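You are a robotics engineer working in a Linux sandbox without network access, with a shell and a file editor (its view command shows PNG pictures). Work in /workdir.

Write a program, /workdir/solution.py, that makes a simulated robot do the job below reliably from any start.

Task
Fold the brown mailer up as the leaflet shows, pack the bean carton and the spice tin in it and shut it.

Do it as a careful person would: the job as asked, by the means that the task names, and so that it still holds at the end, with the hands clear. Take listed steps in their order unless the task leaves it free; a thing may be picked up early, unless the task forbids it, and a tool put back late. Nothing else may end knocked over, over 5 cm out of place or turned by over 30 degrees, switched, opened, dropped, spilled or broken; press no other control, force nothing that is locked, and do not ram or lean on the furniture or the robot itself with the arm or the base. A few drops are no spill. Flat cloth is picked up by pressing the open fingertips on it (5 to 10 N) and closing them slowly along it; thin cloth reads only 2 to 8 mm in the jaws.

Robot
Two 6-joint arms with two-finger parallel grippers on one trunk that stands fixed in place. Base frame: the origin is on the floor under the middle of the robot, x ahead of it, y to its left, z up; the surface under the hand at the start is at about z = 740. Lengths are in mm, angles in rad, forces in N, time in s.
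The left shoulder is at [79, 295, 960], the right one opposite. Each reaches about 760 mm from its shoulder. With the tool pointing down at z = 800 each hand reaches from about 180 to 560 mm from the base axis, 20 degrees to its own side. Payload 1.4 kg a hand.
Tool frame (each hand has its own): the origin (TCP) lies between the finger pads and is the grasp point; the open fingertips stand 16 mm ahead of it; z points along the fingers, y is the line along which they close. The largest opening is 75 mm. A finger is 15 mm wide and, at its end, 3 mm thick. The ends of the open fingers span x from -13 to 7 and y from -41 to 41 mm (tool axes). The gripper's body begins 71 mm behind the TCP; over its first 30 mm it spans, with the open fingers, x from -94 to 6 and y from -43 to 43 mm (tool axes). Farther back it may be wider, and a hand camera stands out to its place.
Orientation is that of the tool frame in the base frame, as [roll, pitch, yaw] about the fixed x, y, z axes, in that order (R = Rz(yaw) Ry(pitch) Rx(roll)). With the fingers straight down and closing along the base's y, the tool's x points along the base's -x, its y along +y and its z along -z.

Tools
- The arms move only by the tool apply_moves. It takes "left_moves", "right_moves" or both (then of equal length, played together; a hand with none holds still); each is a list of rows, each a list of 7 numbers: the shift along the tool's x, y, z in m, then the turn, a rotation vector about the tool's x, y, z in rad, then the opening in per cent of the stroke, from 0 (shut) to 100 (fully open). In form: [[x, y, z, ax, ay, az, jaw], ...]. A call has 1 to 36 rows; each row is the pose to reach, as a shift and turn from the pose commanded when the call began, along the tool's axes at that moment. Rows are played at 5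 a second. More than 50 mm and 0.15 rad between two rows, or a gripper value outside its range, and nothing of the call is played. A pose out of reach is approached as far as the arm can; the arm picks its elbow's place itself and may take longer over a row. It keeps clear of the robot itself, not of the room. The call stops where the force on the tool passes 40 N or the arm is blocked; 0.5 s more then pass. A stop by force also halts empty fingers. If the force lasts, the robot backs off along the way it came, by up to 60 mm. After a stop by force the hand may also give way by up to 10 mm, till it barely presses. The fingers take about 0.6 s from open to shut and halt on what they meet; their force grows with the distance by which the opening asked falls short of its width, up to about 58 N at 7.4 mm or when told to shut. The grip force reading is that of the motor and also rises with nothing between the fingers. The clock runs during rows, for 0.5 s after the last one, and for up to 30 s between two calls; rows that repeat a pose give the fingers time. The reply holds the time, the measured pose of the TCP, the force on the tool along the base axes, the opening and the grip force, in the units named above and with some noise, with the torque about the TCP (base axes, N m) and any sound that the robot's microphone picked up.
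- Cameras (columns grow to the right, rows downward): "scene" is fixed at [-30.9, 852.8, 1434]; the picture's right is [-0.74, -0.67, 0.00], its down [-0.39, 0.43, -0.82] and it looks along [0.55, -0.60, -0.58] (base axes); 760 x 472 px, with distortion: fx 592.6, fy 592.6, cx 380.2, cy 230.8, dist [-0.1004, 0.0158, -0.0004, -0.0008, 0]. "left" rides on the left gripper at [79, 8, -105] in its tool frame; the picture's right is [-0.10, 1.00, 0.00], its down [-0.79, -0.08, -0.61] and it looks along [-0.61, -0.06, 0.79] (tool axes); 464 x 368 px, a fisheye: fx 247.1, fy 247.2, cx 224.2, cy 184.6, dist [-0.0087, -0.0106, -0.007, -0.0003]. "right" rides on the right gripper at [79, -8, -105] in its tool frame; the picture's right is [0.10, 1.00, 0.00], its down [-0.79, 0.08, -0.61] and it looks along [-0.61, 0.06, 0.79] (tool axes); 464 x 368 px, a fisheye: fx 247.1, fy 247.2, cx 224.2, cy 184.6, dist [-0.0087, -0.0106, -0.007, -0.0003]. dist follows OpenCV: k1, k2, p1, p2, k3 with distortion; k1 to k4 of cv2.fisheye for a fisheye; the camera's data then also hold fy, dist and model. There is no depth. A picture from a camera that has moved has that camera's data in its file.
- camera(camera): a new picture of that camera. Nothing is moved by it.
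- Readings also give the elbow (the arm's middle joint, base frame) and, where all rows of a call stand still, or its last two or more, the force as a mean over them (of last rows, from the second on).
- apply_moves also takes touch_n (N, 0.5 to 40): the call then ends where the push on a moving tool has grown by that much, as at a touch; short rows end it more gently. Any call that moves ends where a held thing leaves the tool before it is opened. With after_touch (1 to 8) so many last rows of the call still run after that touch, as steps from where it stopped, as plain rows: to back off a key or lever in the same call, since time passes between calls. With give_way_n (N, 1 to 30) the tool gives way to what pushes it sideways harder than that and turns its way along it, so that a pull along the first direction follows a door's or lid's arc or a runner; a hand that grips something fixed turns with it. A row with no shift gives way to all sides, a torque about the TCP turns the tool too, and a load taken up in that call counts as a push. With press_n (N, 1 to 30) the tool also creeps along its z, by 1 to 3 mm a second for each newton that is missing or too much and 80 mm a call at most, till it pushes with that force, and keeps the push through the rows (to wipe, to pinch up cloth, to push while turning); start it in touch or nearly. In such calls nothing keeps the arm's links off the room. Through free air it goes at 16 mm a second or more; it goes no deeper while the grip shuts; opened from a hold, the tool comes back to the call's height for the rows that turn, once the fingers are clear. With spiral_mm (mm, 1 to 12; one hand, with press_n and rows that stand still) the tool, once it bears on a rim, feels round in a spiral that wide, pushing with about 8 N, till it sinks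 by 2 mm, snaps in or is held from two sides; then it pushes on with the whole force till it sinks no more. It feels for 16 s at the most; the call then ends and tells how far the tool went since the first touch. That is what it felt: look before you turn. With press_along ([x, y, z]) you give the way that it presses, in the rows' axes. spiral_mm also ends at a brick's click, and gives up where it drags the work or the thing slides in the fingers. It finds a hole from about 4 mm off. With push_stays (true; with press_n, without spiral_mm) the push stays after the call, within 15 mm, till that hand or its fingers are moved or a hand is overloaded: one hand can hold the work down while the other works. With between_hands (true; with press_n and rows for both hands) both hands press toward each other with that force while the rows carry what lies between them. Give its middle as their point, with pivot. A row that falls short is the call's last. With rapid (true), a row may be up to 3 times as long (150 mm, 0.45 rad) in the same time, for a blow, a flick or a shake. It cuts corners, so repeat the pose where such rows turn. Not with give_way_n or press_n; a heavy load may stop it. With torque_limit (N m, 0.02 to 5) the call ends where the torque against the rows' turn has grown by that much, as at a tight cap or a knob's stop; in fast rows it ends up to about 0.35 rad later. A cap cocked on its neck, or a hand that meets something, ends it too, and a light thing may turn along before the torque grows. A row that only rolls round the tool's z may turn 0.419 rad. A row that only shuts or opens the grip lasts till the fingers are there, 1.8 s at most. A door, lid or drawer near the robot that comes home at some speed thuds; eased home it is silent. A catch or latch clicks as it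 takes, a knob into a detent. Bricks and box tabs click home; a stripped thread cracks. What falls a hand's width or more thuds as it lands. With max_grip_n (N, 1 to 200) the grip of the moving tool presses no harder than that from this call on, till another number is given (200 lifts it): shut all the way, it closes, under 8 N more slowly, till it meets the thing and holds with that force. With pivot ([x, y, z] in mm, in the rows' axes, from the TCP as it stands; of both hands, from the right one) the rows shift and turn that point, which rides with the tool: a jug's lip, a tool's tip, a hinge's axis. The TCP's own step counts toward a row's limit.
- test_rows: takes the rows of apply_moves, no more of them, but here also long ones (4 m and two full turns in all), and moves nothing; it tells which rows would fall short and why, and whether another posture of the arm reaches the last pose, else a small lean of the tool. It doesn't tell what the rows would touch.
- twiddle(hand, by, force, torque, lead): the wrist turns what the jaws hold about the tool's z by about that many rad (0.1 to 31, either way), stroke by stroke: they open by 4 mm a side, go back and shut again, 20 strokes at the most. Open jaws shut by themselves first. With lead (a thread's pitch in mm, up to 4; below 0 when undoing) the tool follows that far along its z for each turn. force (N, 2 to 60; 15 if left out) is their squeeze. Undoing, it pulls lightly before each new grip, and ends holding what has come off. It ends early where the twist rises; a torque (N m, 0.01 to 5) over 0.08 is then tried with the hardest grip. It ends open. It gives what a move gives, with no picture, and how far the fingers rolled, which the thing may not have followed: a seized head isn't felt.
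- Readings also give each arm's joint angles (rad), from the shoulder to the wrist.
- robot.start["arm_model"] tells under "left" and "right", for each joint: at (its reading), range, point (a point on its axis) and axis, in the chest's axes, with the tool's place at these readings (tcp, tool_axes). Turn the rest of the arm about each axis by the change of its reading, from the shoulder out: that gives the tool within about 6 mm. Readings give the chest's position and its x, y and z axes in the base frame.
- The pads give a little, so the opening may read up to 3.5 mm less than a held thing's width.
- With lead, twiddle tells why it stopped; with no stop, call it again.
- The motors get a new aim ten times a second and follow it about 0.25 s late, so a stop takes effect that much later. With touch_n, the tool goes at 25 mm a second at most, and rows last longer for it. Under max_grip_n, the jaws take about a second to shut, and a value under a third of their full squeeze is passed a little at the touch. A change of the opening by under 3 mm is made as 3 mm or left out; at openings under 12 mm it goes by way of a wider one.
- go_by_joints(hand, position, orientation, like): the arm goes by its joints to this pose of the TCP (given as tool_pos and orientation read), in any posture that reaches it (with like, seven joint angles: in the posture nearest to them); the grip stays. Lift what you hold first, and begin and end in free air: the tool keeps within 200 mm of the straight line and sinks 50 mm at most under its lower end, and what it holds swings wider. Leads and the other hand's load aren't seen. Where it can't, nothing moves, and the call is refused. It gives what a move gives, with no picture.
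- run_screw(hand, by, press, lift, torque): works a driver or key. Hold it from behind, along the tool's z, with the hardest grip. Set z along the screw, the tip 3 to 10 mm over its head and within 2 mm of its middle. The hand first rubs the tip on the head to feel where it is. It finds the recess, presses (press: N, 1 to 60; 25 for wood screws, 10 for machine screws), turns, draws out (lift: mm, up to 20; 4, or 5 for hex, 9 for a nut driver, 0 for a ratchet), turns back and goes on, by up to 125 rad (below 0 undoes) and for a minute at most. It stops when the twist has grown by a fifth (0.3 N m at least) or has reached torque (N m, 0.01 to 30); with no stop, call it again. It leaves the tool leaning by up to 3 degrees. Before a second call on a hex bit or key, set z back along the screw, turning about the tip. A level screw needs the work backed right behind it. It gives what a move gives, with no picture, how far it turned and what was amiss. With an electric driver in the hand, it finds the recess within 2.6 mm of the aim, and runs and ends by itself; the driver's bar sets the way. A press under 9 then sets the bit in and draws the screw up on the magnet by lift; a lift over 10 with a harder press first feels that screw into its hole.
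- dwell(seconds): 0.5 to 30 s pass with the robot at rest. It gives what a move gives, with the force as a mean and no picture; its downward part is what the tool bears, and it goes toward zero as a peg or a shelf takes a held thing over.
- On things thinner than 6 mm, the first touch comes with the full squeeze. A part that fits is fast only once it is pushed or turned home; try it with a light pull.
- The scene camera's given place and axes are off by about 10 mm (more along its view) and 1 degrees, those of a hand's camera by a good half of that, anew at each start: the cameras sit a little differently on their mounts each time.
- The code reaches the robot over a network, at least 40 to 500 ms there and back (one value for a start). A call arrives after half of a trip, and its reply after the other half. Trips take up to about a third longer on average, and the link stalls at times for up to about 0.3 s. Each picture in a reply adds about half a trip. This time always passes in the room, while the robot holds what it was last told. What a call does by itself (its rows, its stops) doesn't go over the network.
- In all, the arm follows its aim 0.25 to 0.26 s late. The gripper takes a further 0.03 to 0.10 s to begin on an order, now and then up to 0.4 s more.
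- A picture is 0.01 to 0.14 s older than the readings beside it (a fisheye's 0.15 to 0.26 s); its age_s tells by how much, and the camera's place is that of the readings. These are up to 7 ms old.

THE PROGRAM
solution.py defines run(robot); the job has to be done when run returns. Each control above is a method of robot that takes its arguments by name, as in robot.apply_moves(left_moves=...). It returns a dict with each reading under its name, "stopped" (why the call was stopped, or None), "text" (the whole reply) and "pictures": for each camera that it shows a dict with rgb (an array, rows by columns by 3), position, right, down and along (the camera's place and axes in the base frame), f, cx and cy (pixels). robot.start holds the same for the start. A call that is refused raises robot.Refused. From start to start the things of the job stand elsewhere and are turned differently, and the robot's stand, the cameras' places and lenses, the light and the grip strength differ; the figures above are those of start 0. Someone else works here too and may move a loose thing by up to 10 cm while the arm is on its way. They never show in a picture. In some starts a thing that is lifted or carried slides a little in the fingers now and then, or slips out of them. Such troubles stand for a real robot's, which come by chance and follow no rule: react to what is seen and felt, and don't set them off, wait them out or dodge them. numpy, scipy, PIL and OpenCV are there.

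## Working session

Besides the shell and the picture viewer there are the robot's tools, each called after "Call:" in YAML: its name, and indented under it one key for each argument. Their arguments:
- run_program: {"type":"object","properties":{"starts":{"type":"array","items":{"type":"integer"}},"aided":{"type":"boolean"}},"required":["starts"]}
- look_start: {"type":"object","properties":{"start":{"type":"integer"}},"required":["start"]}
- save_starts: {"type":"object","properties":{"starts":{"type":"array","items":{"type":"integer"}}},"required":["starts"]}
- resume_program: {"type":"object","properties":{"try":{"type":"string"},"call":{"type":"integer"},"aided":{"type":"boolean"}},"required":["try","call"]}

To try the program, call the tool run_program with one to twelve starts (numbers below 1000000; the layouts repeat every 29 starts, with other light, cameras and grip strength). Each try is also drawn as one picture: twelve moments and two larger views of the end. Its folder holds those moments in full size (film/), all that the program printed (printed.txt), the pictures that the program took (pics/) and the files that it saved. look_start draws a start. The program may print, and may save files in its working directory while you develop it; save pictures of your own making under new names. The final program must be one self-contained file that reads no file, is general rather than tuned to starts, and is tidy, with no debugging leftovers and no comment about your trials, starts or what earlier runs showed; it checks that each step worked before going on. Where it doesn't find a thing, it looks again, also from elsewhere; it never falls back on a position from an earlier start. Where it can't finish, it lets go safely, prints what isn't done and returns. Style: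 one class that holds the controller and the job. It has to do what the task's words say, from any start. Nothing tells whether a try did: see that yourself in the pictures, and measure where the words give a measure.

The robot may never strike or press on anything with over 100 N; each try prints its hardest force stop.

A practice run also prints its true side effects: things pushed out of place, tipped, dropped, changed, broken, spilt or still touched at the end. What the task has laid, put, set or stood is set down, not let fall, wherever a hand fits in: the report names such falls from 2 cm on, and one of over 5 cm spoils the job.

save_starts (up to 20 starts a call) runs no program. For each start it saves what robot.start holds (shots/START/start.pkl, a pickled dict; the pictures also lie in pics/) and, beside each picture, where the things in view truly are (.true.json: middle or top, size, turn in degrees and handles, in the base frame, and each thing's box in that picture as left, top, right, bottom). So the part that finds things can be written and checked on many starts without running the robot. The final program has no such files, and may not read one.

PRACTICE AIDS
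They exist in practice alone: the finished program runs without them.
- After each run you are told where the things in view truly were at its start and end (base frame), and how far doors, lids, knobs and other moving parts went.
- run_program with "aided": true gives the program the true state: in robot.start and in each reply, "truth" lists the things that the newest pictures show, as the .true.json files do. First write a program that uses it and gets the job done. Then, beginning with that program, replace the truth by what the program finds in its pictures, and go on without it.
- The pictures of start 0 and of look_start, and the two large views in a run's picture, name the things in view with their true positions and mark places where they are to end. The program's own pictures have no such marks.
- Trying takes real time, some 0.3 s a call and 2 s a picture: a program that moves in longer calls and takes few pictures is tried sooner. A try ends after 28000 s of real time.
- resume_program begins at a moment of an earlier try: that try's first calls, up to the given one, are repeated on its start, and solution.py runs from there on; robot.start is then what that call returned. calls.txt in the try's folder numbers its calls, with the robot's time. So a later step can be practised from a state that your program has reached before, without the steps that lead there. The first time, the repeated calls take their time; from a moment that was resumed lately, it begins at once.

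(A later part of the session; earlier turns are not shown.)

```bash
cd /workdir; ls; ls src dev tmp; wc -l src/*; cat tr.sh; cat tmp/fresh.py; cat dev/harness.py
```

```text
dev
mk.sh
pics
runs
shots
sol.py
solution.py
src
start0
tmp
tr.sh
dev:
__pycache__
bot2.py
bot3.py
box.py
cal.py
coll.py
compat.py
data.py
ed.py
env.py
harness.py
insp.py
lib.py
mont.py
ops.py
rel.py
smoke.py
spheres.npy
trk.py
vis.py

src:
00_head.py
10_model.py
20_sight.py
25_track.py
30_motion.py
40_look.py
45_plan.py
50_job.py
60_close.py
70_steps.py

tmp:
I_128_start12.pkl
I_128_start4.pkl
I_128_start7.pkl
I_132_start1.pkl
I_132_start17.pkl
I_132_start21.pkl
I_132_start4.pkl
I_132_start5.pkl
I_132_start8.pkl
S.npy
a.png
a.py
b.png
bias0.npy
bias20.npy
body.pkl
c.png
c1.py
c2.py
c3.py
c4.py
cal.pkl
cal1.pkl
cal1.py
cal15.pkl
cal16.pkl
cal17.pkl
cal2.py
cal21.pkl
cal24.pkl
cal26.pkl
cal27.pkl
cal3.py
cal34.pkl
cal4.pkl
cal4.py
cal42.pkl
cal7.pkl
collB.pkl
d.py
e.py
e1.py
ev.pkl
ev.py
fing.py
fresh.py
g.py
job.py
job_back.py
job_front.py
k.py
k10.py
k2.py
k3.py
k4.py
k5.py
k6.py
k7.py
k8.py
k9.py
lay.py
low.py
m.png
map1.pkl
map15.pkl
map16.pkl
map17.pkl
map21.pkl
map24.pkl
map26.pkl
map27.pkl
map34.pkl
map4.pkl
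map42.pkl
map7.pkl
o.py
o1.txt
o2.txt
obs1.pkl
obs15.pkl
obs16.pkl
obs17.pkl
obs21.pkl
obs24.pkl
obs26.pkl
obs27.pkl
obs34.pkl
obs4.pkl
obs42.pkl
obs7.pkl
obst.py
ortho.py
ov.py
reach.py
roll1.py
show.py
sol.py
sp.py
st.py
t.py
top.py
v.py
v1.py
v10.py
v11.py
v12.py
v13.py
v14.py
v15.py
v16.py
v2.py
v3.py
v4.py
v5.py
v6.py
v7.py
v8.py
v9.py
  185 src/00_head.py
  112 src/10_model.py
  297 src/20_sight.py
  102 src/25_track.py
  294 src/30_motion.py
  149 src/40_look.py
   91 src/45_plan.py
  191 src/50_job.py
  241 src/60_close.py
  239 src/70_steps.py
 1901 total
#!/bin/bash
# tr.sh RUN FROM TO : trace between call numbers
awk -v a=$2 -v b=$3 '{ if (match($0,/\[[0-9]+\]/)) n=substr($0,RSTART+1,RLENGTH-2)+0; if (n>=a && n<=b) print }' /workdir/runs/$1*/trace.txt | grep -v -e 'inspect:' -e 'stand_by:' | cut -c1-${4:-160}
import sys; sys.path.insert(0,'/workdir/dev')
from harness import *
def job(s):
    s.survey(); s.do()
def run(robot): guard(Dev(robot), job)
import sys,os,glob,pickle,inspect,copy
sys.path.insert(0,'/workdir/dev')
SRC=''.join(open(f).read()+('' if f.endswith(('30_motion.py',)) or int(os.path.basename(f)[:2])>=30 else '\n\n') for f in sorted(glob.glob('/workdir/src/[0-9]*.py')))
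open('sol.py','w').write(SRC)
exec(compile(SRC,'sol.py','exec')); del run
np.set_printoptions(precision=1,suppress=True,linewidth=160)
import lib,cal,box as BX
np.set_printoptions(precision=0,suppress=True,linewidth=160)
NAMES={'front wall':'front','back wall':'back','lid':'lid','tuck flap':'tuck'}
for s_,S_ in (('right',1),('left',-1)):
    for a_,c_ in (('front ear',)*2,('back ear',)*2,('lid wing','wing'),('outer wall','outer'),('wall top','ridge'),('inner wall','inner')): NAMES[s_+' '+a_]=(c_,S_)
SHORT={k:(k if isinstance(k,str) else {'front ear':'fear','back ear':'bear','ridge':'top'}.get(k[0],k[0])+'RL'[k[1]<0]) for k in HINGES}
def tfolds(truth): return {NAMES[n]:t['now'] for n,t in truth.items() if n in NAMES}
def tbox(truth): t=truth['brown mailer']; return flat_pose(*t['centre'][:2],t['yaw'])
class Dev(Packer):
    aided=True; verbose=False; clear=True
    def __init__(s,robot):
        Packer.__init__(s,robot); s.n=0; s.truth={}; s.boot(); s.note(robot.start)
    def boot(s): s.states={}; s.shots=[]; s.trace=open('trace.txt','w'); s.warned=set()
    def note(s,r):
        for t in r.get('truth',[]) or []: s.truth[t['name'].replace('brown mailer ','')]=t
    def snap(s):
        d={k:v for k,v in s.__dict__.items() if k not in('robot','states','shots','trace','warned','table','room','rec')}; d['reply']={k:v for k,v in s.reply.items() if k!='pictures'}
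        s.states[s.n]=pickle.dumps(d)
    def save(s): s.snap(); s.states['maps']=(s.table,s.room); pickle.dump(s.states,open('states.pkl','wb')); pickle.dump(s.shots,open('shots.pkl','wb')); s.trace.flush()
    def out(s,*a,show=False):
        print(*a,file=s.trace)
        if show or s.verbose: print(*a)
    def call(s,control,**kw):
        s.n+=1; r=Packer.call(s,control,**kw); s.note(r)
        extra=[l[:130] for l in r['text'].split('\n') if l and not l.startswith(('t:','left_','right_','chest','left joints','right joints','stops so far','hardest press','left picture','right picture','picture'))]
        if extra and control!='camera': s.out('  [%d]'%s.n,extra)
        return r
    def where(s):
        for f in inspect.stack(0)[2:]:
            if f.function not in('play','work','help','jump','land','bear_down','let_up'): return '%s:%d'%(f.function,f.lineno)
    def status(s,tag='',hands=None,show=False):
        o='[%d] %s'%(s.n,tag)
        for h in ([s.worker] if hands is None else hands): o+=' %s(%.0f %.0f %.1f) F(%.0f %.0f %.0f)'%(h[0],*s.tip(h),*(s.box[:3,:3].T@s.read_force(h)*s.mirror))+(' g%.1f/%.0f'%(s.read_gap(h),s.reply[h+'_grip_force']) if s.read_gap(h)>1 else '')
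        if 'brown mailer' in s.truth:
            m=s.truth['brown mailer']; b=' | %d %d %d %d%s '%(*m['centre'],m['yaw'],' tilt %s'%m['tilt'] if m['tilt'] else ''); o+=b if show or b!=getattr(s,'lastb',0) else ' | '; s.lastb=b
            f=tfolds(s.truth); old=getattr(s,'shown',{}); o+=' '.join('%s=%.0f'%(SHORT[k],a) for k,a in f.items() if abs(a-old.get(k,0))>(1.5 if not show else -1) and (not show or abs(a)>1))
            s.shown={k:a if abs(a-old.get(k,0))>1.5 else old.get(k,0) for k,a in f.items()}
        s.out(o,show=show)
    def check(s):
        if not(s.clear and 'brown mailer' in s.truth): return
        ang={SHORT[k]:a for k,a in tfolds(s.truth).items()}; M=tbox(s.truth)
        for h in HANDS:
            for m in BX.check(h,inv(M)@s.tool_pose(h),s.read_gap(h)/.75,ang,M,lim=5,q0=s.read_joints(h)).split(' | '):
                if m and not m.startswith(('tip','fing')) and (h,m) not in s.warned: s.warned.add((h,m)); s.out('     !',h,m)
        g=BX.gap(s.tool_pose('left'),s.tool_pose('right'))
        if -500<g<8: s.out('     ! GAP',g)
    def command(s,arm,way):
        r=Packer.command(s,arm,way); s.rec.append((HANDS[arm is s.arms['right']],arm.q.copy(),way.gap,arm.shift)); return r
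    def pathcheck(s,f0,qs,M):
        import coll
        f1=tfolds(s.truth) if s.aided else s.folds; worst={}
        ang={SHORT[k]:a for k,a in f0.items()}; moving={SHORT[k] for k in f0 if abs(f0[k]-f1.get(k,0))>6}
        for n,(p,*_) in BX.PAN.items():
            if p in moving: moving.add(n)
        for i,(h,q,gap,sh) in enumerate(s.rec):
            qs[h]=q; G=inv(M)@pose(origin=sh)@forward(s.arms[h],q)
            g=coll.gapq(qs['left'],qs['right'])
            if g<12 and g<worst.get('GAP',(99,))[0]: worst['GAP']=(g,apply(G,TIP))
            for m in BX.check(h,G,gap/.75,ang,M,lim=4,q0=q).split(' | '):
                if not m or m.startswith(('tip','fing','UNR')) or m.split()[0].split('-')[-1] in moving: continue
                k,v=m.rsplit(' ',1); k=h[0]+' '+k
                if float(v)<worst.get(k,(999,))[0]: worst[k]=(float(v),apply(G,TIP))
        worst={k:v for k,v in worst.items() if (k,round(v[0])) not in getattr(s,'said',())}; s.said=getattr(s,'said',set())|{(k,round(v[0])) for k,v in worst.items()}
        if worst: s.out('     !',' '.join('%s %.0f@%s'%(k,v,str(p.round()).replace('. ',' ').replace('  ',' ')) for k,(v,p) in worst.items()))
    def play(s,ways,**kw):
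        s.snap(); s.rec=[]; f0=dict(tfolds(s.truth) if s.aided else s.folds); qs={h:s.arms[h].q for h in HANDS}
        M=tbox(s.truth) if s.aided else s.box
        try: Packer.play(s,ways,**kw)
        finally:
            if inspect.stack(0)[1].function!='land':
                s.status(s.where(),list(ways))
                if s.clear: s.pathcheck(f0,qs,M)
            s.rec=[]
    def jump(s,*a): s.snap(); s.rec=[]; Packer.jump(s,*a)
    def land(s,h,w): Packer.land(s,h,w); s.out('   land',h,'%.1f'%s.arms[h].shift[2],s.read_force(h))
    def picture(s,c):
        s.snap(); s.n+=1; r=s.robot.camera(camera=c); s.note(r); p=r['pictures'][c]
        s.shots.append(dict(n=s.n,cam=c,pic=p,truth=copy.deepcopy(s.truth),state=s.states[s.n-1])); return p
    pic=picture
    def tpark(s,name,h,to):
        t=s.truth[name]; c=vec(*t['centre'][:2],743); rad=np.degrees(np.arctan2(c[1]-(300 if h=='left' else -300),c[0]-60))
        R=aim((t['yaw']-rad+90)%180-90+rad,15); W=lambda p,z,g=None: Way(R,vec(p[0],p[1],z),np.zeros(3),g)
        s.jump(h,W(c,800)); s.play({h:[W(c,790,75),W(c,745)]},hold=2); s.play({h:[W(c,745,0)]},hold=3,max_grip_n=12)
        s.play({h:[W(c,790),W(to,790),W(to,750)]},hold=1); s.play({h:[W(to,744)]},step=4,hold=1); s.play({h:[W(to,744,75)]},hold=2,max_grip_n=200); s.play({h:[W(to,830)]})
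    def away(s,h): s.jump(h,Way(aim(20 if h=='right' else -20,0),vec(320,300 if h=='left' else -300,880),np.zeros(3),None))
    def peek(s):
        s.box=s.toff@tbox(s.truth); s.folds.update(tfolds(s.truth))
    def calibrate(s,views):
        r=Packer.calibrate(s,views)
        if s.aided: s.toff=s.box@inv(tbox(s.truth))
        return r
    chop=()
    def view_mailer(s):
        V=Packer.view_mailer(s); s.shots[-1]['track']=(len(V),s.hinges); return V
    def inspect(s,hinges):
        s.hinges=hinges; Packer.inspect(s,hinges)
        if 'brown mailer' in s.truth:
            b=s.toff@tbox(s.truth); t=tfolds(s.truth)
            s.status('track',[]); s.out('   seen off (%.0f %.0f %.1f)'%(*(s.box-b)[:2,3],wrap(yaw_of(s.box)-yaw_of(b))),*['%s %.0f/%.0f'%(SHORT[k],s.folds[k],t[k]) for k in t if k in hinges or abs(s.folds[k]-t[k])>6],*[i.name[-3:] for i in s.packed])
    def work(s,*ways,**kw):
        if sys._getframe(1).f_code.co_name in s.chop and len(ways)>3:
            for i in range(0,len(ways),2): Packer.work(s,*ways[i:i+2],**kw); s.pic('scene')
        else: Packer.work(s,*ways,**kw)
    def attempt(s,act,*a):
        def wrapped(*a):
            try: act(*a)
            except Snag as e:
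                import traceback; s.out('SNAG',str(e)[:90],*['%s:%d'%(x.name,x.lineno) for x in traceback.extract_tb(e.__traceback__)[1:] if x.name not in('play','work','help','send','jump')]); raise
        return Packer.attempt(s,wrapped,*a)
    def do(s,until=99,most=99,tries=3):
        """run steps till the first one not done has this index"""
        s.marks=[]
        for _ in range(most):
            todo=[(i,x) for i,x in enumerate(s.steps()) if not x.done]
            if not todo or todo[0][0]>=until: break
            i,st=todo[0]
            if s.tries[st.name]>=TRIES: raise Snag('again and again: '+st.name)
            s.snap(); s.out('== %d %s [%d]'%(i,st.name,s.n)); s.stage=i; s.marks.append('%d:%d'%(i,s.n))
            if not s.advance(st): raise Snag('no inspection')
def resume(robot,run,n):
    st=pickle.load(open(glob.glob('/workdir/runs/%s*/states.pkl'%run)[0],'rb')); s=Dev.__new__(Dev); s.__dict__.update(__import__('compat').loads(st[n],sys.modules[__name__])); s.robot=robot; s.boot(); s.table,s.room=st['maps']; s.rec=[]; s.tabs=Counter(s.__dict__.get('tabs',{})); s.__dict__.setdefault('packed',set()); s.__dict__.setdefault('tries',Counter()); return s
def guard(s,f):
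    try: f(s)
    except Snag as e: s.out('SNAG',e,show=True); import traceback; print([(x.name,x.lineno) for x in traceback.extract_tb(e.__traceback__)][3:])
    except Exception as e:
        import traceback; print('CRASH',repr(e)[:200],[(x.name,x.lineno) for x in traceback.extract_tb(e.__traceback__)][2:])
    finally: s.status('end',[],show=True); print(*getattr(s,'marks',[])); s.save()

class Dry(Dev):
    """No robot: moves are only checked."""
    aided=False; robot=SimpleNamespace(Refused=KeyboardInterrupt)
    def attempt(s,act,*a): act(*a); return True
    def call(s,c,**k): s.n+=1; return dict(stopped=None,text='')
    def snap(s): pass
    def status(s,tag='',*a,**k): s.tag=tag
    def out(s,*a,**k): print(s.tag,*a)
    def tool_pose(s,h): a=s.arms[h]; return pose(origin=a.shift)@forward(a,a.q)
    def read_force(s,h): return np.zeros(3)
    def settle(s,h): pass
    def land(s,h,w): s.play({h:[w]})
    def bear_down(s,h,w,p): s.play({h:[w]}); return p
def dry(run,n,box=None,**folds):
    st=pickle.load(open(glob.glob('/workdir/runs/%s*/states.pkl'%run)[0],'rb')); s=Dry.__new__(Dry); s.__dict__.update(__import__('compat').loads(st[n],sys.modules[__name__])); s.tag=''
    s.folds.update(tfolds(s.truth)); s.box=tbox(s.truth) if box is None else flat_pose(*box)
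    for k in HINGES:
        if SHORT[k] in folds: s.folds[k]=folds[SHORT[k]]
    return s
def clearance(s,h,way,skip=('base',),parts_skip=('tip',),**ang):
    """min distance hand-panels, (value,what); None if out of reach"""
    import coll
    q=inverse(s.arms[h],way)
    if q is None: return (-99,'unreach'),None
    a={SHORT[k]:v for k,v in s.folds.items()}; a.update(ang); G=inv(s.box)@forward(s.arms[h],q); C=coll.centres(h,q)
    parts={k:(apply(G,P),r) for k,(P,r) in BX.handpts((way.gap or 0)/.75).items() if k not in parts_skip}; parts['wrist']=(apply(inv(s.box),C[6:13]),coll.SP[6:13,4]-3)
    o=[((BX.pdist(apply(inv(F),P),BX.PAN[n][3])-r).min(),k+'-'+n) for n,F in BX.panels(a).items() if n not in skip for k,(P,r) in parts.items()]
    o+=[((C[7:,0]-coll.SP[7:,4]).min()-165,'trunk'),(np.degrees(np.abs(s.arms[h].limits.T-q).min())-5,'limit')]
    o+=[((parts[k][0][:,2]-parts[k][1]).min(),k+'-table') for k in ('body','cam','wrist')]
    v=min(o); return (round(v[0]),v[1]),q
```

```bash
cd /workdir; cat src/00_head.py src/10_model.py src/20_sight.py
```

```text
"""Folds a roll-end mailer up from its flat blank, packs a carton and a tin in it and shuts it.

Lengths are in mm, forces in N, angles in degrees (joint angles in rad). The mailer's own frame
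lies on the table under the middle of its floor, y toward the lid and x toward its right side.
"""
import re
from collections import Counter, namedtuple
from contextlib import suppress
from copy import deepcopy
from functools import partial
from itertools import permutations, product
from types import SimpleNamespace

import cv2
import numpy as np
from numpy.lib.stride_tricks import sliding_window_view
from numpy.linalg import inv, norm
from scipy.linalg import block_diag
from scipy.ndimage import map_coordinates
from scipy.sparse.csgraph import shortest_path
from scipy.spatial import KDTree
from scipy.spatial.distance import cdist
from scipy.spatial.transform import Rotation

HANDS = ('left', 'right')
SIDES = (1, -1)
TABLE = 740.0
UP = np.array([0.0, 0.0, 1.0])
TIP = np.array([5.0, 0.0, 16.0])                    # the fingertips' middle in the tool frame
STROKE = 75.0
JOINTS = [0, 1, 3, 4, 5, 6]                         # the readings that belong to real joints
STIFFNESS = np.array([300, 330, 330, 16, 16, 9.0])  # N m per rad
FRICTION = np.radians([.07, .3, .17, .8, .8, .7])   # how far a joint trails its command
SAG = np.radians([0, 0, 0, .45, 0, -.15])
WRIST = np.array([[88, 0, -122, 18], [-45, 0, -235, 48], [-112, 0, -175, 33], [-44, 0, -80, 50]])
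TRUNK = 178                                         # the balls of WRIST stay ahead of this x
LEVERS = np.array([400, 350, 300, 200, 170, 110.0])  # how far a rad of each joint moves the hand
LINK_BALLS = np.array([(1.5, 50), (1.75, 53), (2, 66), (2.25, 58), (2.5, 50), (2.75, 52), (3, 47),
                       (4, 52), (5, 35)])           # place along the chain of joints, radius
HAND_BALLS = np.array([(-44, 0, -130, 32), (-68, 18, -86, 33), (-20, 18, -86, 33), (45, 0, -120, 16),
                       (84, 0, -120, 20), (-24, 10, -42, 28), (-6, 4, -10, 15), (3, 1, 10, 6.0)])
DETOURS = ((0, 40, 0), (0, 110, 0), (0, 200, 0), (50, 0, 0), (120, 0, 0), (120, 80, 0), (0, 0, 70),
           (0, 60, 150), (0, 160, 150))             # back along the fingers, up, outward
SHORTFALL = r'(left|right) hand out of reach.*?row (\d+).*?short by ([\d.]+) mm and ([\d.]+) rad'

Way = namedtuple('Way', 'axes tip force gap')


class Snag(Exception):
    """A step has not worked."""


def vec(*values):
    return np.array(values, float)


def unit(v):
    return np.asarray(v, float) / norm(v)


def cos_sin(degrees):
    return np.cos(np.radians(degrees)), np.sin(np.radians(degrees))


def wrap(degrees):
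    return (degrees + 180) % 360 - 180


def spin(vector):
    return cv2.Rodrigues(np.asarray(vector, float))[0]


def unspin(axes):
    return Rotation.from_matrix(axes).as_rotvec()


def rx(degrees):
    return spin([np.radians(degrees), 0, 0])


def ry(degrees):
    return spin([0, np.radians(degrees), 0])


def rz(degrees):
    return spin([0, 0, np.radians(degrees)])


def pose(axes=np.eye(3), origin=(0, 0, 0)):
    matrix = np.eye(4)
    matrix[:3, :3], matrix[:3, 3] = axes, origin
    return matrix


def flat_pose(x, y, yaw):
    return pose(rz(yaw), (x, y, TABLE))


def yaw_of(frame):
    return np.degrees(np.arctan2(frame[1, 0], frame[0, 0]))


def twist(six):
    return pose(spin(six[3:]), six[:3])


def untwist(frame):
    return np.r_[frame[:3, 3], unspin(frame[:3, :3])]


def hinged(point, axis, degrees):
    axes = spin(np.radians(degrees) * np.asarray(axis, float))
    return pose(axes, point - axes @ point)


def apply(frame, points):
    return np.asarray(points, float) @ frame[:3, :3].T + frame[:3, 3]


def aim(azimuth, tilt):
    """Tool axes whose fingers lean by tilt from straight down toward the azimuth."""
    return rz(azimuth) @ ry(-tilt) @ np.diag([-1.0, 1, -1])


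def shifted(way, step):
    return way._replace(tip=way.tip + step)


def blend(a, b, share):
    """The way that lies this share of the way from a to b."""
    return Way(a.axes @ spin(share * unspin(a.axes.T @ b.axes)),
               *(u + share * (v - u) for u, v in zip(a[1:], b[1:])))


def chain(arm, q):
    """The tool's pose at these joint angles, and the joints' axes and places."""
    frame, axes, points = np.eye(4), [], []
    for axis, point, angle in zip(arm.axes, arm.points, q - arm.zero):
        axes.append(frame[:3, :3] @ axis)
        points.append(apply(frame, point))
        frame = frame @ hinged(point, axis, np.degrees(angle))
    return frame @ arm.tool, np.array(axes), np.array(points)


def forward(arm, q):
    return chain(arm, q)[0]


def jacobian(frame, axes, points):
    return np.r_[np.cross(axes, frame[:3, 3] - points).T, axes.T]


def way_at(arm, q):
    frame = forward(arm, q)
    return Way(frame[:3, :3], apply(frame, TIP) + arm.shift, np.zeros(3), None)


def balls(arm, q, gap):
    """Middles and radii of balls that cover the arm, from the shoulder out to the fingertips."""
    frame, _, points = chain(arm, q)
    links = np.transpose([np.interp(LINK_BALLS[:, 0], range(6), along) for along in points.T])
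    half = HAND_BALLS + np.outer(HAND_BALLS[:, 2] > -50, (0, gap / 2, 0, 0))
    hand = np.r_[half, half * (1, -1, 1, 1)]
    return np.r_[links, apply(frame, hand[:, :3])] + arm.shift, np.r_[LINK_BALLS[:, 1], hand[:, 3]]


def inverse(arm, way, q=None):
    """Joint angles that put the fingertips at the way, if need be a little turned, or None."""
    origin = way.tip - way.axes @ TIP
    if q is None:
        bearing = np.arctan2(*(origin - arm.points[0])[1::-1])
        q = vec(bearing * arm.axes[0, 2], .7, 1.4, 1, 1.57, 0)
    low, high = arm.limits.T + arm.bias + [[.04], [-.04]]
    for count in range(70):
        frame, axes, points = chain(arm, q)
        weight = np.repeat([1, 200 if count < 40 else 25], 3)
        error = np.r_[way.tip - apply(frame, TIP), unspin(way.axes @ frame[:3, :3].T)]
        if norm(weight * error) < .05:
            return q
        slopes = jacobian(frame @ pose(origin=TIP), axes, points) * weight[:, None]
        urge = slopes.T @ (weight * error)
        free = ((q > low) | (urge > 0)) & ((q < high) | (urge < 0))
        step = np.linalg.solve((slopes * free).T @ (slopes * free) + 25 * np.eye(6), urge * free)
        q = np.clip(q + step * .4 / max(.4, np.abs(step).max()), low, high)
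    return q if norm(error[:3]) < 1.5 and norm(error[3:]) < .15 else None
def orthonormal(matrix):
    left, _, right = np.linalg.svd(matrix)
    return left @ right


def camera_pose(picture):
    axes = np.c_[picture['right'], picture['down'], picture['along']]
    return pose(orthonormal(axes), picture['position'])


def mirrored(outline):
    return [(-x, y) for x, y in outline[::-1]]


def make_panels():
    """Each panel's parent, a point and the axis of its hinge, and its outline in the blank."""
    middle = {
        'floor': (None, 0, [(103.3, -61.6), (103.3, 61.6)]),
        'front': ('floor', -61.6, [(10, -129), (100, -129), (100, -61.6)]),
        'back': ('floor', 61.7, [(100, 61.7), (100, 129.6)]),
        'lid': ('back', 129.6, [(92, 129.6), (92, 249.3)]),
        'tuck': ('lid', 249.3, [(86, 249.3), (86, 292), (81, 304), (69, 310.5)])}
    sides = {
        'front ear': ('front', 100, [(100, -128), (131, -125), (155.5, -112), (155.5, -67),
                                     (100, -66)]),
        'back ear': ('back', 100, [(100, 66), (155.5, 67), (155.5, 112), (131, 125), (100, 128)]),
        'wing': ('lid', 92, [(92, 133), (110, 140.2), (122.3, 149.5), (133.3, 161.5), (143, 174.8),
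                             (149, 185), (149, 222), (92, 243)]),
        'outer': ('floor', 103.3, [(103.3, -62), (171.3, -62), (171.3, 62), (103.3, 62)]),
        'ridge': ('outer', 171.3, [(171.3, -58.5), (178, -58.5), (178, 58.5), (171.3, 58.5)]),
        'inner': ('ridge', 178, [(178, -58.5), (242, -55.7), (242, -45), (245, -42), (245, -23),
                                 (242, -20), (242, 20), (245, 23), (245, 42), (242, 45),
                                 (242, 55.7), (178, 58.5)])}
    panels = {name: (parent, vec(0, y, 0), vec(np.sign(y), 0, 0), np.array(half + mirrored(half)))
              for name, (parent, y, half) in middle.items()}
    for name, (parent, x, outline) in sides.items():
        for side in (1, -1):
            panels[name, side] = ((parent, side) if parent in sides else parent,
                                  vec(side * x, 0, 0), vec(0, -side, 0),
                                  np.array(outline if side > 0 else mirrored(outline)))
    return panels


PANELS = make_panels()
HINGES = list(PANELS)[1:]
WALLS = {-1: 'front', 1: 'back'}
SPOTS = [vec(x, y, 3) for x, y in ((0, -75), (0, 0), (0, 70), (0, 135), (0, 190), (0, 245),
                                   (-120, 0), (120, 0), (-180, 0), (180, 0))]   # to slide the blank by
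BENCH = flat_pose(435, 0, -90)
BERTH = flat_pose(423, 0, -90)
STATION = 410           # at this x, a side of the blank can rise past the robot's mounting plate
BOWS = [vec(x, side * y) for x, y in ((0, 0), (0, 50), (-25, 100), (-40, 150)) for side in (-1, 1)]
UNDER_LID = ((57, 335, 60), (57, 330, 7), (57, 275, 7), (70, 262, 60), (74, 240, 105), (74, 214, 133),
             (74, 191, 98), (72, 155, 45), (67, 139, 23), (63, 124, 9))    # lean, y and z
WALL_ROOM = [(-47, -190), (60, -190), (140, 330), (140, 400), (20, 460), (-47, 460)]
SIDE_ROOM = [(226, -125), (385, -58), (385, 45), (305, 95)]    # what the hands sweep, low down


def panel_frames(folds):
    """Each panel's middle plane in the mailer's frame."""
    frames = {'floor': pose(origin=1.5 * UP)}
    for name in HINGES:
        parent, point, axis, _ = PANELS[name]
        frames[name] = frames[parent] @ hinged(point, axis, folds[name])
    return frames


def side_wall(side):
    return [(name, side) for name in ('outer', 'ridge', 'inner')]


def ears(side):
    return [(f'{wall} ear', side) for wall in WALLS.values()]


def between(start, goal):
    """Poses on the table that lead from the start to the goal in small steps."""
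    turn = wrap(yaw_of(goal) - yaw_of(start))
    count = 1 + int(max(norm(goal[:3, 3] - start[:3, 3]), 3.5 * abs(turn)) / 14)
    return [pose(rz(turn * share) @ start[:3, :3], (start + share * (goal - start))[:3, 3])
            for share in np.linspace(0, 1, count + 1)]


def across(lean, tilt=10):
    """Fingers that close along the mailer's y, leaning to its front by lean and to its left."""
    return rx(-lean) @ aim(180, tilt)


def along(lean, tilt):
    """Fingers that close along the mailer's x, leaning to its left by lean and to its back."""
    return ry(lean) @ aim(90, tilt)


def in_plane(slant):
    """Fingers that straddle the lid or the tuck from above, slanting in from its right side."""
    return rz(-slant) @ rx(90)


OVER = 138              # from this angle on, the finger that bends a wall also holds the floor down
PIN = along(0, 40)      # the bulk of a hand that pins the floor thus faces the lid

Item = namedtuple('Item', 'name colour size corner hand tilt berth lean squeeze')
ITEMS = (Item('spice tin', 'red', (76, 50, 18), 5, 'right', 35, (58, 6, 90), -9, 16),
         Item('bean carton', 'cream', (110, 55, 23), .5, 'left', 22, (-27, 17, 0), 17, 11))

Step = namedtuple('Step', 'name done act hinges')
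TRIES = 5

Flap = namedtuple('Flap', 'name spot inset slants push lean')
WING = Flap(('wing', 1), (134, 181), 0, (55, 72), 4, 9)
TUCK = Flap('tuck', (30, 294), 10, (45, 45), 6.5, 6)
CLAMP = WING._replace(spot=(114, 194), slants=(72, 72))
def solid(points):
    return np.c_[points, np.zeros(len(points))][:, :3]


def hull(points):
    return cv2.convexHull(np.float32(points[:, :2]))[:, 0]


def sampled(corners, step=4.0):
    """Points along a closed outline."""
    corners = solid(corners)
    sides = []
    for a, b in zip(corners, np.roll(corners, -1, 0)):
        count = int(np.ceil(norm(b - a) / step))
        sides.append(a + np.outer(np.arange(count) + .5, b - a) / count)
    return np.concatenate(sides)


def shape_of(outlines, thickness=0, step=4.0):
    """Faces for the edge search: points along their outlines, and the face that owns each."""
    rims = [sampled(outline, step) for outline in outlines]
    owners = np.repeat(np.arange(len(rims)), [len(rim) for rim in rims])
    return Shape(np.concatenate(rims), owners, thickness)


def filled(outlines, step):
    """Points along the outlines and all over their faces, and the face that owns each."""
    faces = []
    for outline in outlines:
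        grid = product(*map(np.arange, outline.min(0) + step / 2, outline.max(0), (step, step)))
        inner = [point for point in grid if cv2.pointPolygonTest(np.float32(outline), point, False) > 0]
        faces.append(np.r_[sampled(outline, step), solid(np.reshape(inner, (-1, 2)))])
    return Shape(np.concatenate(faces), np.repeat(np.arange(len(faces)), list(map(len, faces))), 0)


def footprint(item):
    """The item's outline from above, with its corners cut off."""
    x, y, cut = item.size[0] / 2, item.size[1] / 2, item.corner
    half = [(x - cut, -y), (x, cut - y), (x, y - cut), (x - cut, y)]
    return np.array(half + mirrored(half))


def block(item):
    corners, height = footprint(item), item.size[2]
    sides = [[(*a, 0), (*b, 0), (*b, height), (*a, height)]
             for a, b in zip(corners, np.roll(corners, 1, 0))]
    return shape_of([[(*corner, height) for corner in corners], *sides], step=2.5)


def finger_outline(side):
    """A finger of the open hand as its camera sees it."""
    inner = [(-42.6, 0, -40), (-22.2, 0, -10), (-15.4, 0, 0), (-11, 0, 5), (-3.5, 0, 12),
             (5, 0, 16.3)]
    outer = [(5, 2, 16.3), (6.5, 2.95, 14.5), (6.5, 4.8, 5), (6.5, 7.3, -10), (6.5, 10.9, -20),
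             (6.5, 23.4, -50), (6.5, 24.85, -56)]
    return (np.array(inner + outer) + [0, STROKE / 2, 0]) * [1, side, 1]


Shape = namedtuple('Shape', 'points owners thickness')
Match = namedtuple('Match', 'shape normals targets tried')
BLANK = [outline for *_, outline in PANELS.values()]
MAILER = shape_of(BLANK, 3)
FACES = filled(BLANK, 13)
FINGERS = shape_of([finger_outline(1), finger_outline(-1)], step=2)
WOBBLE = vec(.6, .6, .6, .002, .002, .002)      # how far one picture's camera may be off
MOUNT_SPREAD = vec(5, 5, 5, .008, .008, .008)
ARM_SPREAD = np.r_[np.radians([.6, .7, .7, 3.5, 1.5, 2.5]), 2.5, 2.5, 2.5, MOUNT_SPREAD, 2.5, 1.5, 1.5, .004]
HOME = np.radians([-6, 6, 99, 76, 90, -6])      # a posture in which the readings are nearly true
SURVEY = ((310, 330, 960, 0, 0), (400, 330, 1010, 0, 20), (420, 110, 1000, -10, 20),
          (330, 100, 930, -20, -5), (400, 60, 844, -90, 0), (300, 20, 834, 0, 10),
          (420, 100, 854, 20, -15), (350, 30, 864, -70, -5), (300, 250, 900, 60, 0))


def project(lens, points):
    """Pixels of points that are given in the frame of a fisheye camera."""
    radius = np.hypot(points[..., 0], points[..., 1]) + 1e-9
    angle = np.arctan2(radius, points[..., 2])
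    focus, column, row, *bends = lens
    bend = np.polyval([*bends[::-1], 1], np.minimum(angle, 1.2) ** 2)
    return points[..., :2] * (focus * angle * bend / radius)[..., None] + [column, row]


def lookup(image, pixels, outside=np.nan):
    return map_coordinates(image, [pixels[..., 1], pixels[..., 0]], order=1, cval=outside)


def ramp(values, low, high):
    return np.clip((values - low) / (high - low), 0, 1)


def placed(shape, frames):
    frames = np.asarray(frames)[np.minimum(shape.owners, len(frames) - 1)]
    return np.einsum('nij,nj->ni', frames[:, :3, :3], shape.points) + frames[:, :3, 3]


def painted(size, outlines):
    mask = np.zeros(size, np.uint8)
    for outline in outlines:
        cv2.fillPoly(mask, [np.int32(outline * 16)], 1, shift=4)
    return mask


def split(shape, values):
    return np.split(values, np.flatnonzero(np.diff(shape.owners)) + 1)


def hand_mask(size, lens, mount, gap):
    """The pixels that the camera's own hand hides."""
    finger = np.array([(7, 0, 17), (7, 4, 17), (-4, 0, 13), (-16, 0, 0), (-46, 0, -40),
                       (-94, 0, -57), (7, 26, -56), (7, 0, -56)]) + [0, gap / 2, 0]
    body = np.array([(x, y, z) for x in (7, -94) for y in (-55, 55) for z in (-56, -200)])
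    hulls = []
    for corners in (finger, finger * [1, -1, 1], body):
        shares = np.linspace(0, .5, 4)[:, None, None, None]
        points = (shares * corners + (1 - shares) * corners[:, None]).reshape(-1, 3)
        hulls.append(hull(project(lens, apply(inv(mount), points))))
    return cv2.dilate(painted(size, hulls), np.ones((7, 7))) > 0


def tones(rgb):
    """How warm, how red and how light each pixel is."""
    red, green, blue = cv2.split(np.log(cv2.GaussianBlur(np.float32(rgb), (0, 0), .7) + 4))
    return np.array([red - blue, red - green, (red + green + blue) / 3])


def likeness(view, colour):
    """How much each pixel looks like the colour, from 0 to 1; not a number where it is hidden."""
    warm, red, light = view.tones
    share = {'brown': ramp(warm, .03, .39) * ramp(red, .5, .35), 'red': ramp(red, .15, .6),
             'cream': ramp(warm, .03, .22) * ramp(red, .15, .1) + ramp(warm, -.05, -.3)}[colour]
    dark = (light < np.percentile(light, 80) - .8) & (share < .5)
    return np.where(view.hidden | dark | (light < 2.8), np.nan, share)


def match_edges(image, shape, lens, frames, window):
    """Find the shape's silhouette in the image, within the window of where the frames put it."""
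    points = placed(shape, frames)
    pixels = project(lens, points)
    outlines = split(shape, pixels)
    normals = []
    for outline in outlines:
        run = (np.roll(outline, -1, 0) - np.roll(outline, 1, 0))[:, ::-1] * [1, -1]
        normals.append(run / (norm(run, axis=1)[:, None] + 1e-9) * np.sign((run * outline).sum()))
    normals = np.concatenate(normals)
    steps = np.eye(4, 3, -1)[3] * shape.thickness / 2
    shift = ((project(lens, placed(shape._replace(points=shape.points + steps), frames)) - pixels)
             * normals).sum(1)
    pixels = pixels + np.abs(shift)[:, None] * normals
    mask = np.float32(painted(image.shape, outlines))
    clear = lookup(mask, pixels[:, None] + normals[:, None] * vec(2, 3.5, 5)[:, None], 1).max(1) < .3
    offsets = np.arange(-window - 2.5, window + 2.6, .5)
    profile = lookup(image, pixels[clear, None] + normals[clear, None] * offsets[:, None])
    fall = sliding_window_view(profile, 11, 1) @ vec(1, 1, 1, 1, 1, 0, -1, -1, -1, -1, -1) / 5
    tried = np.isfinite(fall[:, 2 * window]).sum()
    fall, offsets = np.nan_to_num(fall, nan=-1), offsets[5:-5]
    best = np.clip((fall * (1 - .3 * np.abs(offsets) / window)).argmax(1), 1, len(offsets) - 2)
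    before, peak, after = (fall[np.arange(len(best)), best + step] for step in (-1, 0, 1))
    found = (peak > .35) & (np.minimum(before, after) > 0) & (peak > np.maximum(before, after) - .02)
    offset = offsets[best] + np.clip(.25 * (after - before) / np.maximum(2 * peak - before - after, 1e-6), -.5, .5)
    kept = np.flatnonzero(clear)[found]
    edges = Shape(shape.points[kept] + np.sign(shift[kept])[:, None] * steps, shape.owners[kept], 0)
    return Match(edges, normals[kept], (pixels * normals).sum(1)[kept] + offset[found], tried)


def misfit(match, lens, frames):
    return (project(lens, placed(match.shape, frames)) * match.normals).sum(1) - match.targets


def fit_edges(sights, arrange, spreads, windows):
    """The corrections with which shapes best meet their edges in the images.

    A sight is an image and a shape. From corrections of about the size of the spreads, arrange
    gives each sight's lens and its frames in the camera. Also gives the share of edges that agree.
    """
    def setups(scaled):
        return [(lens, twist(wobble * WOBBLE) @ np.asarray(frames)) for (lens, frames), wobble in
                zip(arrange(scaled[:count] * spreads), scaled[count:].reshape(-1, 6))]

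    def misfits(scaled):
        return np.concatenate([misfit(match, *setup) for match, setup in zip(matches, setups(scaled))])

    count = len(spreads)
    scaled = np.zeros(count + 6 * len(sights))
    nudges = block_diag(np.eye(count), np.tile(np.eye(6), len(sights))) / 100
    for window in windows:
        matches = [match_edges(*sight, *setup, window) for sight, setup in zip(sights, setups(scaled))]
        errors = misfits(scaled)
        slopes = np.array([misfits(scaled + nudge) - errors for nudge in nudges]).T * 100
        ends = np.cumsum([len(match.targets) for match in matches])[:-1]
        slopes = np.c_[slopes[:, :count], block_diag(*np.split(slopes[:, count:], ends))]
        step, scatter = np.zeros(len(scaled)), max(.5, window / 5)
        for width in (3, 2, 1, 1):
            left = errors + slopes @ step
            weighted = slopes.T / (4 * scatter ** 2 * (1 + (left / width / scatter) ** 2))
            step = -np.linalg.solve(weighted @ slopes + np.eye(len(step)), weighted @ errors + scaled)
        scaled = scaled + step
    fit_edges.last = scaled, left
    return scaled[:count] * spreads, (np.abs(left) < 1).sum() / max(40, sum(m.tried for m in matches))


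PLAN = np.stack(np.meshgrid(np.arange(120, 900, 4.0), np.arange(-680, 640, 4.0), indexing='ij'), -1)


def from_above(view, image, height=0):
    """The image drawn onto the plan of the table."""
    points = np.dstack([PLAN, np.full(PLAN.shape[:2], TABLE + height)])
    return lookup(image, project(view.lens, apply(inv(view.camera), points)))


def plan_evidence(views, colour, height=0):
    """From 1 where the plan has the colour to -1 where it has not."""
    seen = np.array([from_above(view, likeness(view, colour), height) for view in views])
    return np.nansum(2 * ramp(seen, .4, .8) - 1, 0) / np.maximum(np.isfinite(seen).sum(0), 1)


def search_plan(evidence, outlines):
    """The pose at which the outlines best cover the evidence, and how well, from 0 to 1."""
    half = int(np.abs(np.concatenate(outlines)).max() / 3.4) + 5
    best = -np.inf, None
    for yaw in range(0, 360, 5):
        turned = [(outline @ rz(yaw)[:2, :2].T / 4 + half)[:, ::-1] for outline in outlines]
        inside = painted((2 * half + 1,) * 2, turned)
        ring = grown(inside, 16) - grown(inside, 4)
        kernel = (inside / inside.sum() - ring / ring.sum()) / 2
        score = cv2.filter2D(evidence, -1, kernel, borderType=cv2.BORDER_CONSTANT)
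        if score.max() > best[0]:
            best = score.max(), flat_pose(*PLAN.reshape(-1, 2)[score.argmax()], yaw)
    return best[::-1]


def cells(points):
    return (np.asarray(points)[..., :2] - PLAN[0, 0])[..., ::-1] / 4


def covered(frames, outlines):
    """The cells of the plan that the outlines cover in any of the frames."""
    return painted(PLAN.shape[:2], [cells(apply(frame, solid(outline)))
                                    for frame in frames for outline in outlines])


def depth_in(mask):
    """How far each cell of the plan lies inside the mask."""
    return 4 * cv2.distanceTransform(np.uint8(mask > 0), cv2.DIST_L2, 5)


def grown(mask, margin):
    return np.uint8(depth_in(mask == 0) <= margin)


def least(field, points):
    """The lowest value that a field over the plan has at the points."""
    return map_coordinates(field, cells(points).T[::-1], order=1, mode='nearest').min()


def bare_table(views, blank):
    """The cells of the plan that show the plain top on which the blank lies, and its near edge."""
    grain = []
    for view in views:
        light = np.float32(view.tones[2])
        fine = np.abs(light - cv2.GaussianBlur(light, (0, 0), 2.5))
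        grain.append(from_above(view, np.where(view.hidden, np.nan, fine)))
    grain = np.ma.median(np.ma.masked_invalid(grain), 0).filled(1)
    ahead = PLAN[..., 0]
    edge = ahead[(np.median(grain, 1) > .024) & (ahead[:, 0] < 360)].max(initial=ahead.min())
    plain = (cv2.medianBlur(np.uint8(grain < .03), 5) | grown(blank, 18)) & (ahead > edge)
    labels = cv2.connectedComponents(grown(depth_in(plain) > 32, 32))[1]
    return labels == np.bincount(labels[blank > 0]).argmax(), edge


def nudged(frame, x, y, yaw):
    return pose(rz(yaw) @ frame[:3, :3], frame[:3, 3] + (x, y, 0))


def finger_sight(views):
    light = np.median([view.tones[2] for view in views], 0)
    return -2 * np.exp(light - np.percentile(light, 80)), FINGERS


def table_tone(views):
    """The warmth and redness of the grey table in these views."""
    warm, red, light = (np.array([from_above(view, np.where(view.hidden, np.nan, view.tones[index]))
                                  for view in views]) for index in range(3))
    table = light > np.nanmedian(light)
    return vec(np.percentile(warm[table], 40), np.percentile(red[table], 40), 0)


def corrected(arm, change):
    """The arm with corrections to its joints' zeros, its place, its camera's mount and its lens."""
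    bias, offset, mount, lens = np.split(change, [6, 9, 15])
    offset = offset + (forward(arm, HOME + arm.bias) - forward(arm, HOME + arm.bias + bias))[:3, 3]
    return SimpleNamespace(**{**vars(arm), 'bias': arm.bias + bias, 'offset': arm.offset + offset,
                              'shift': arm.offset + offset, 'mount': twist(mount) @ arm.mount,
                              'lens': arm.lens + np.r_[lens, 0, 0, 0]})


def camera_at(arm, q):
    return pose(origin=arm.offset) @ forward(arm, q + arm.bias) @ arm.mount
```

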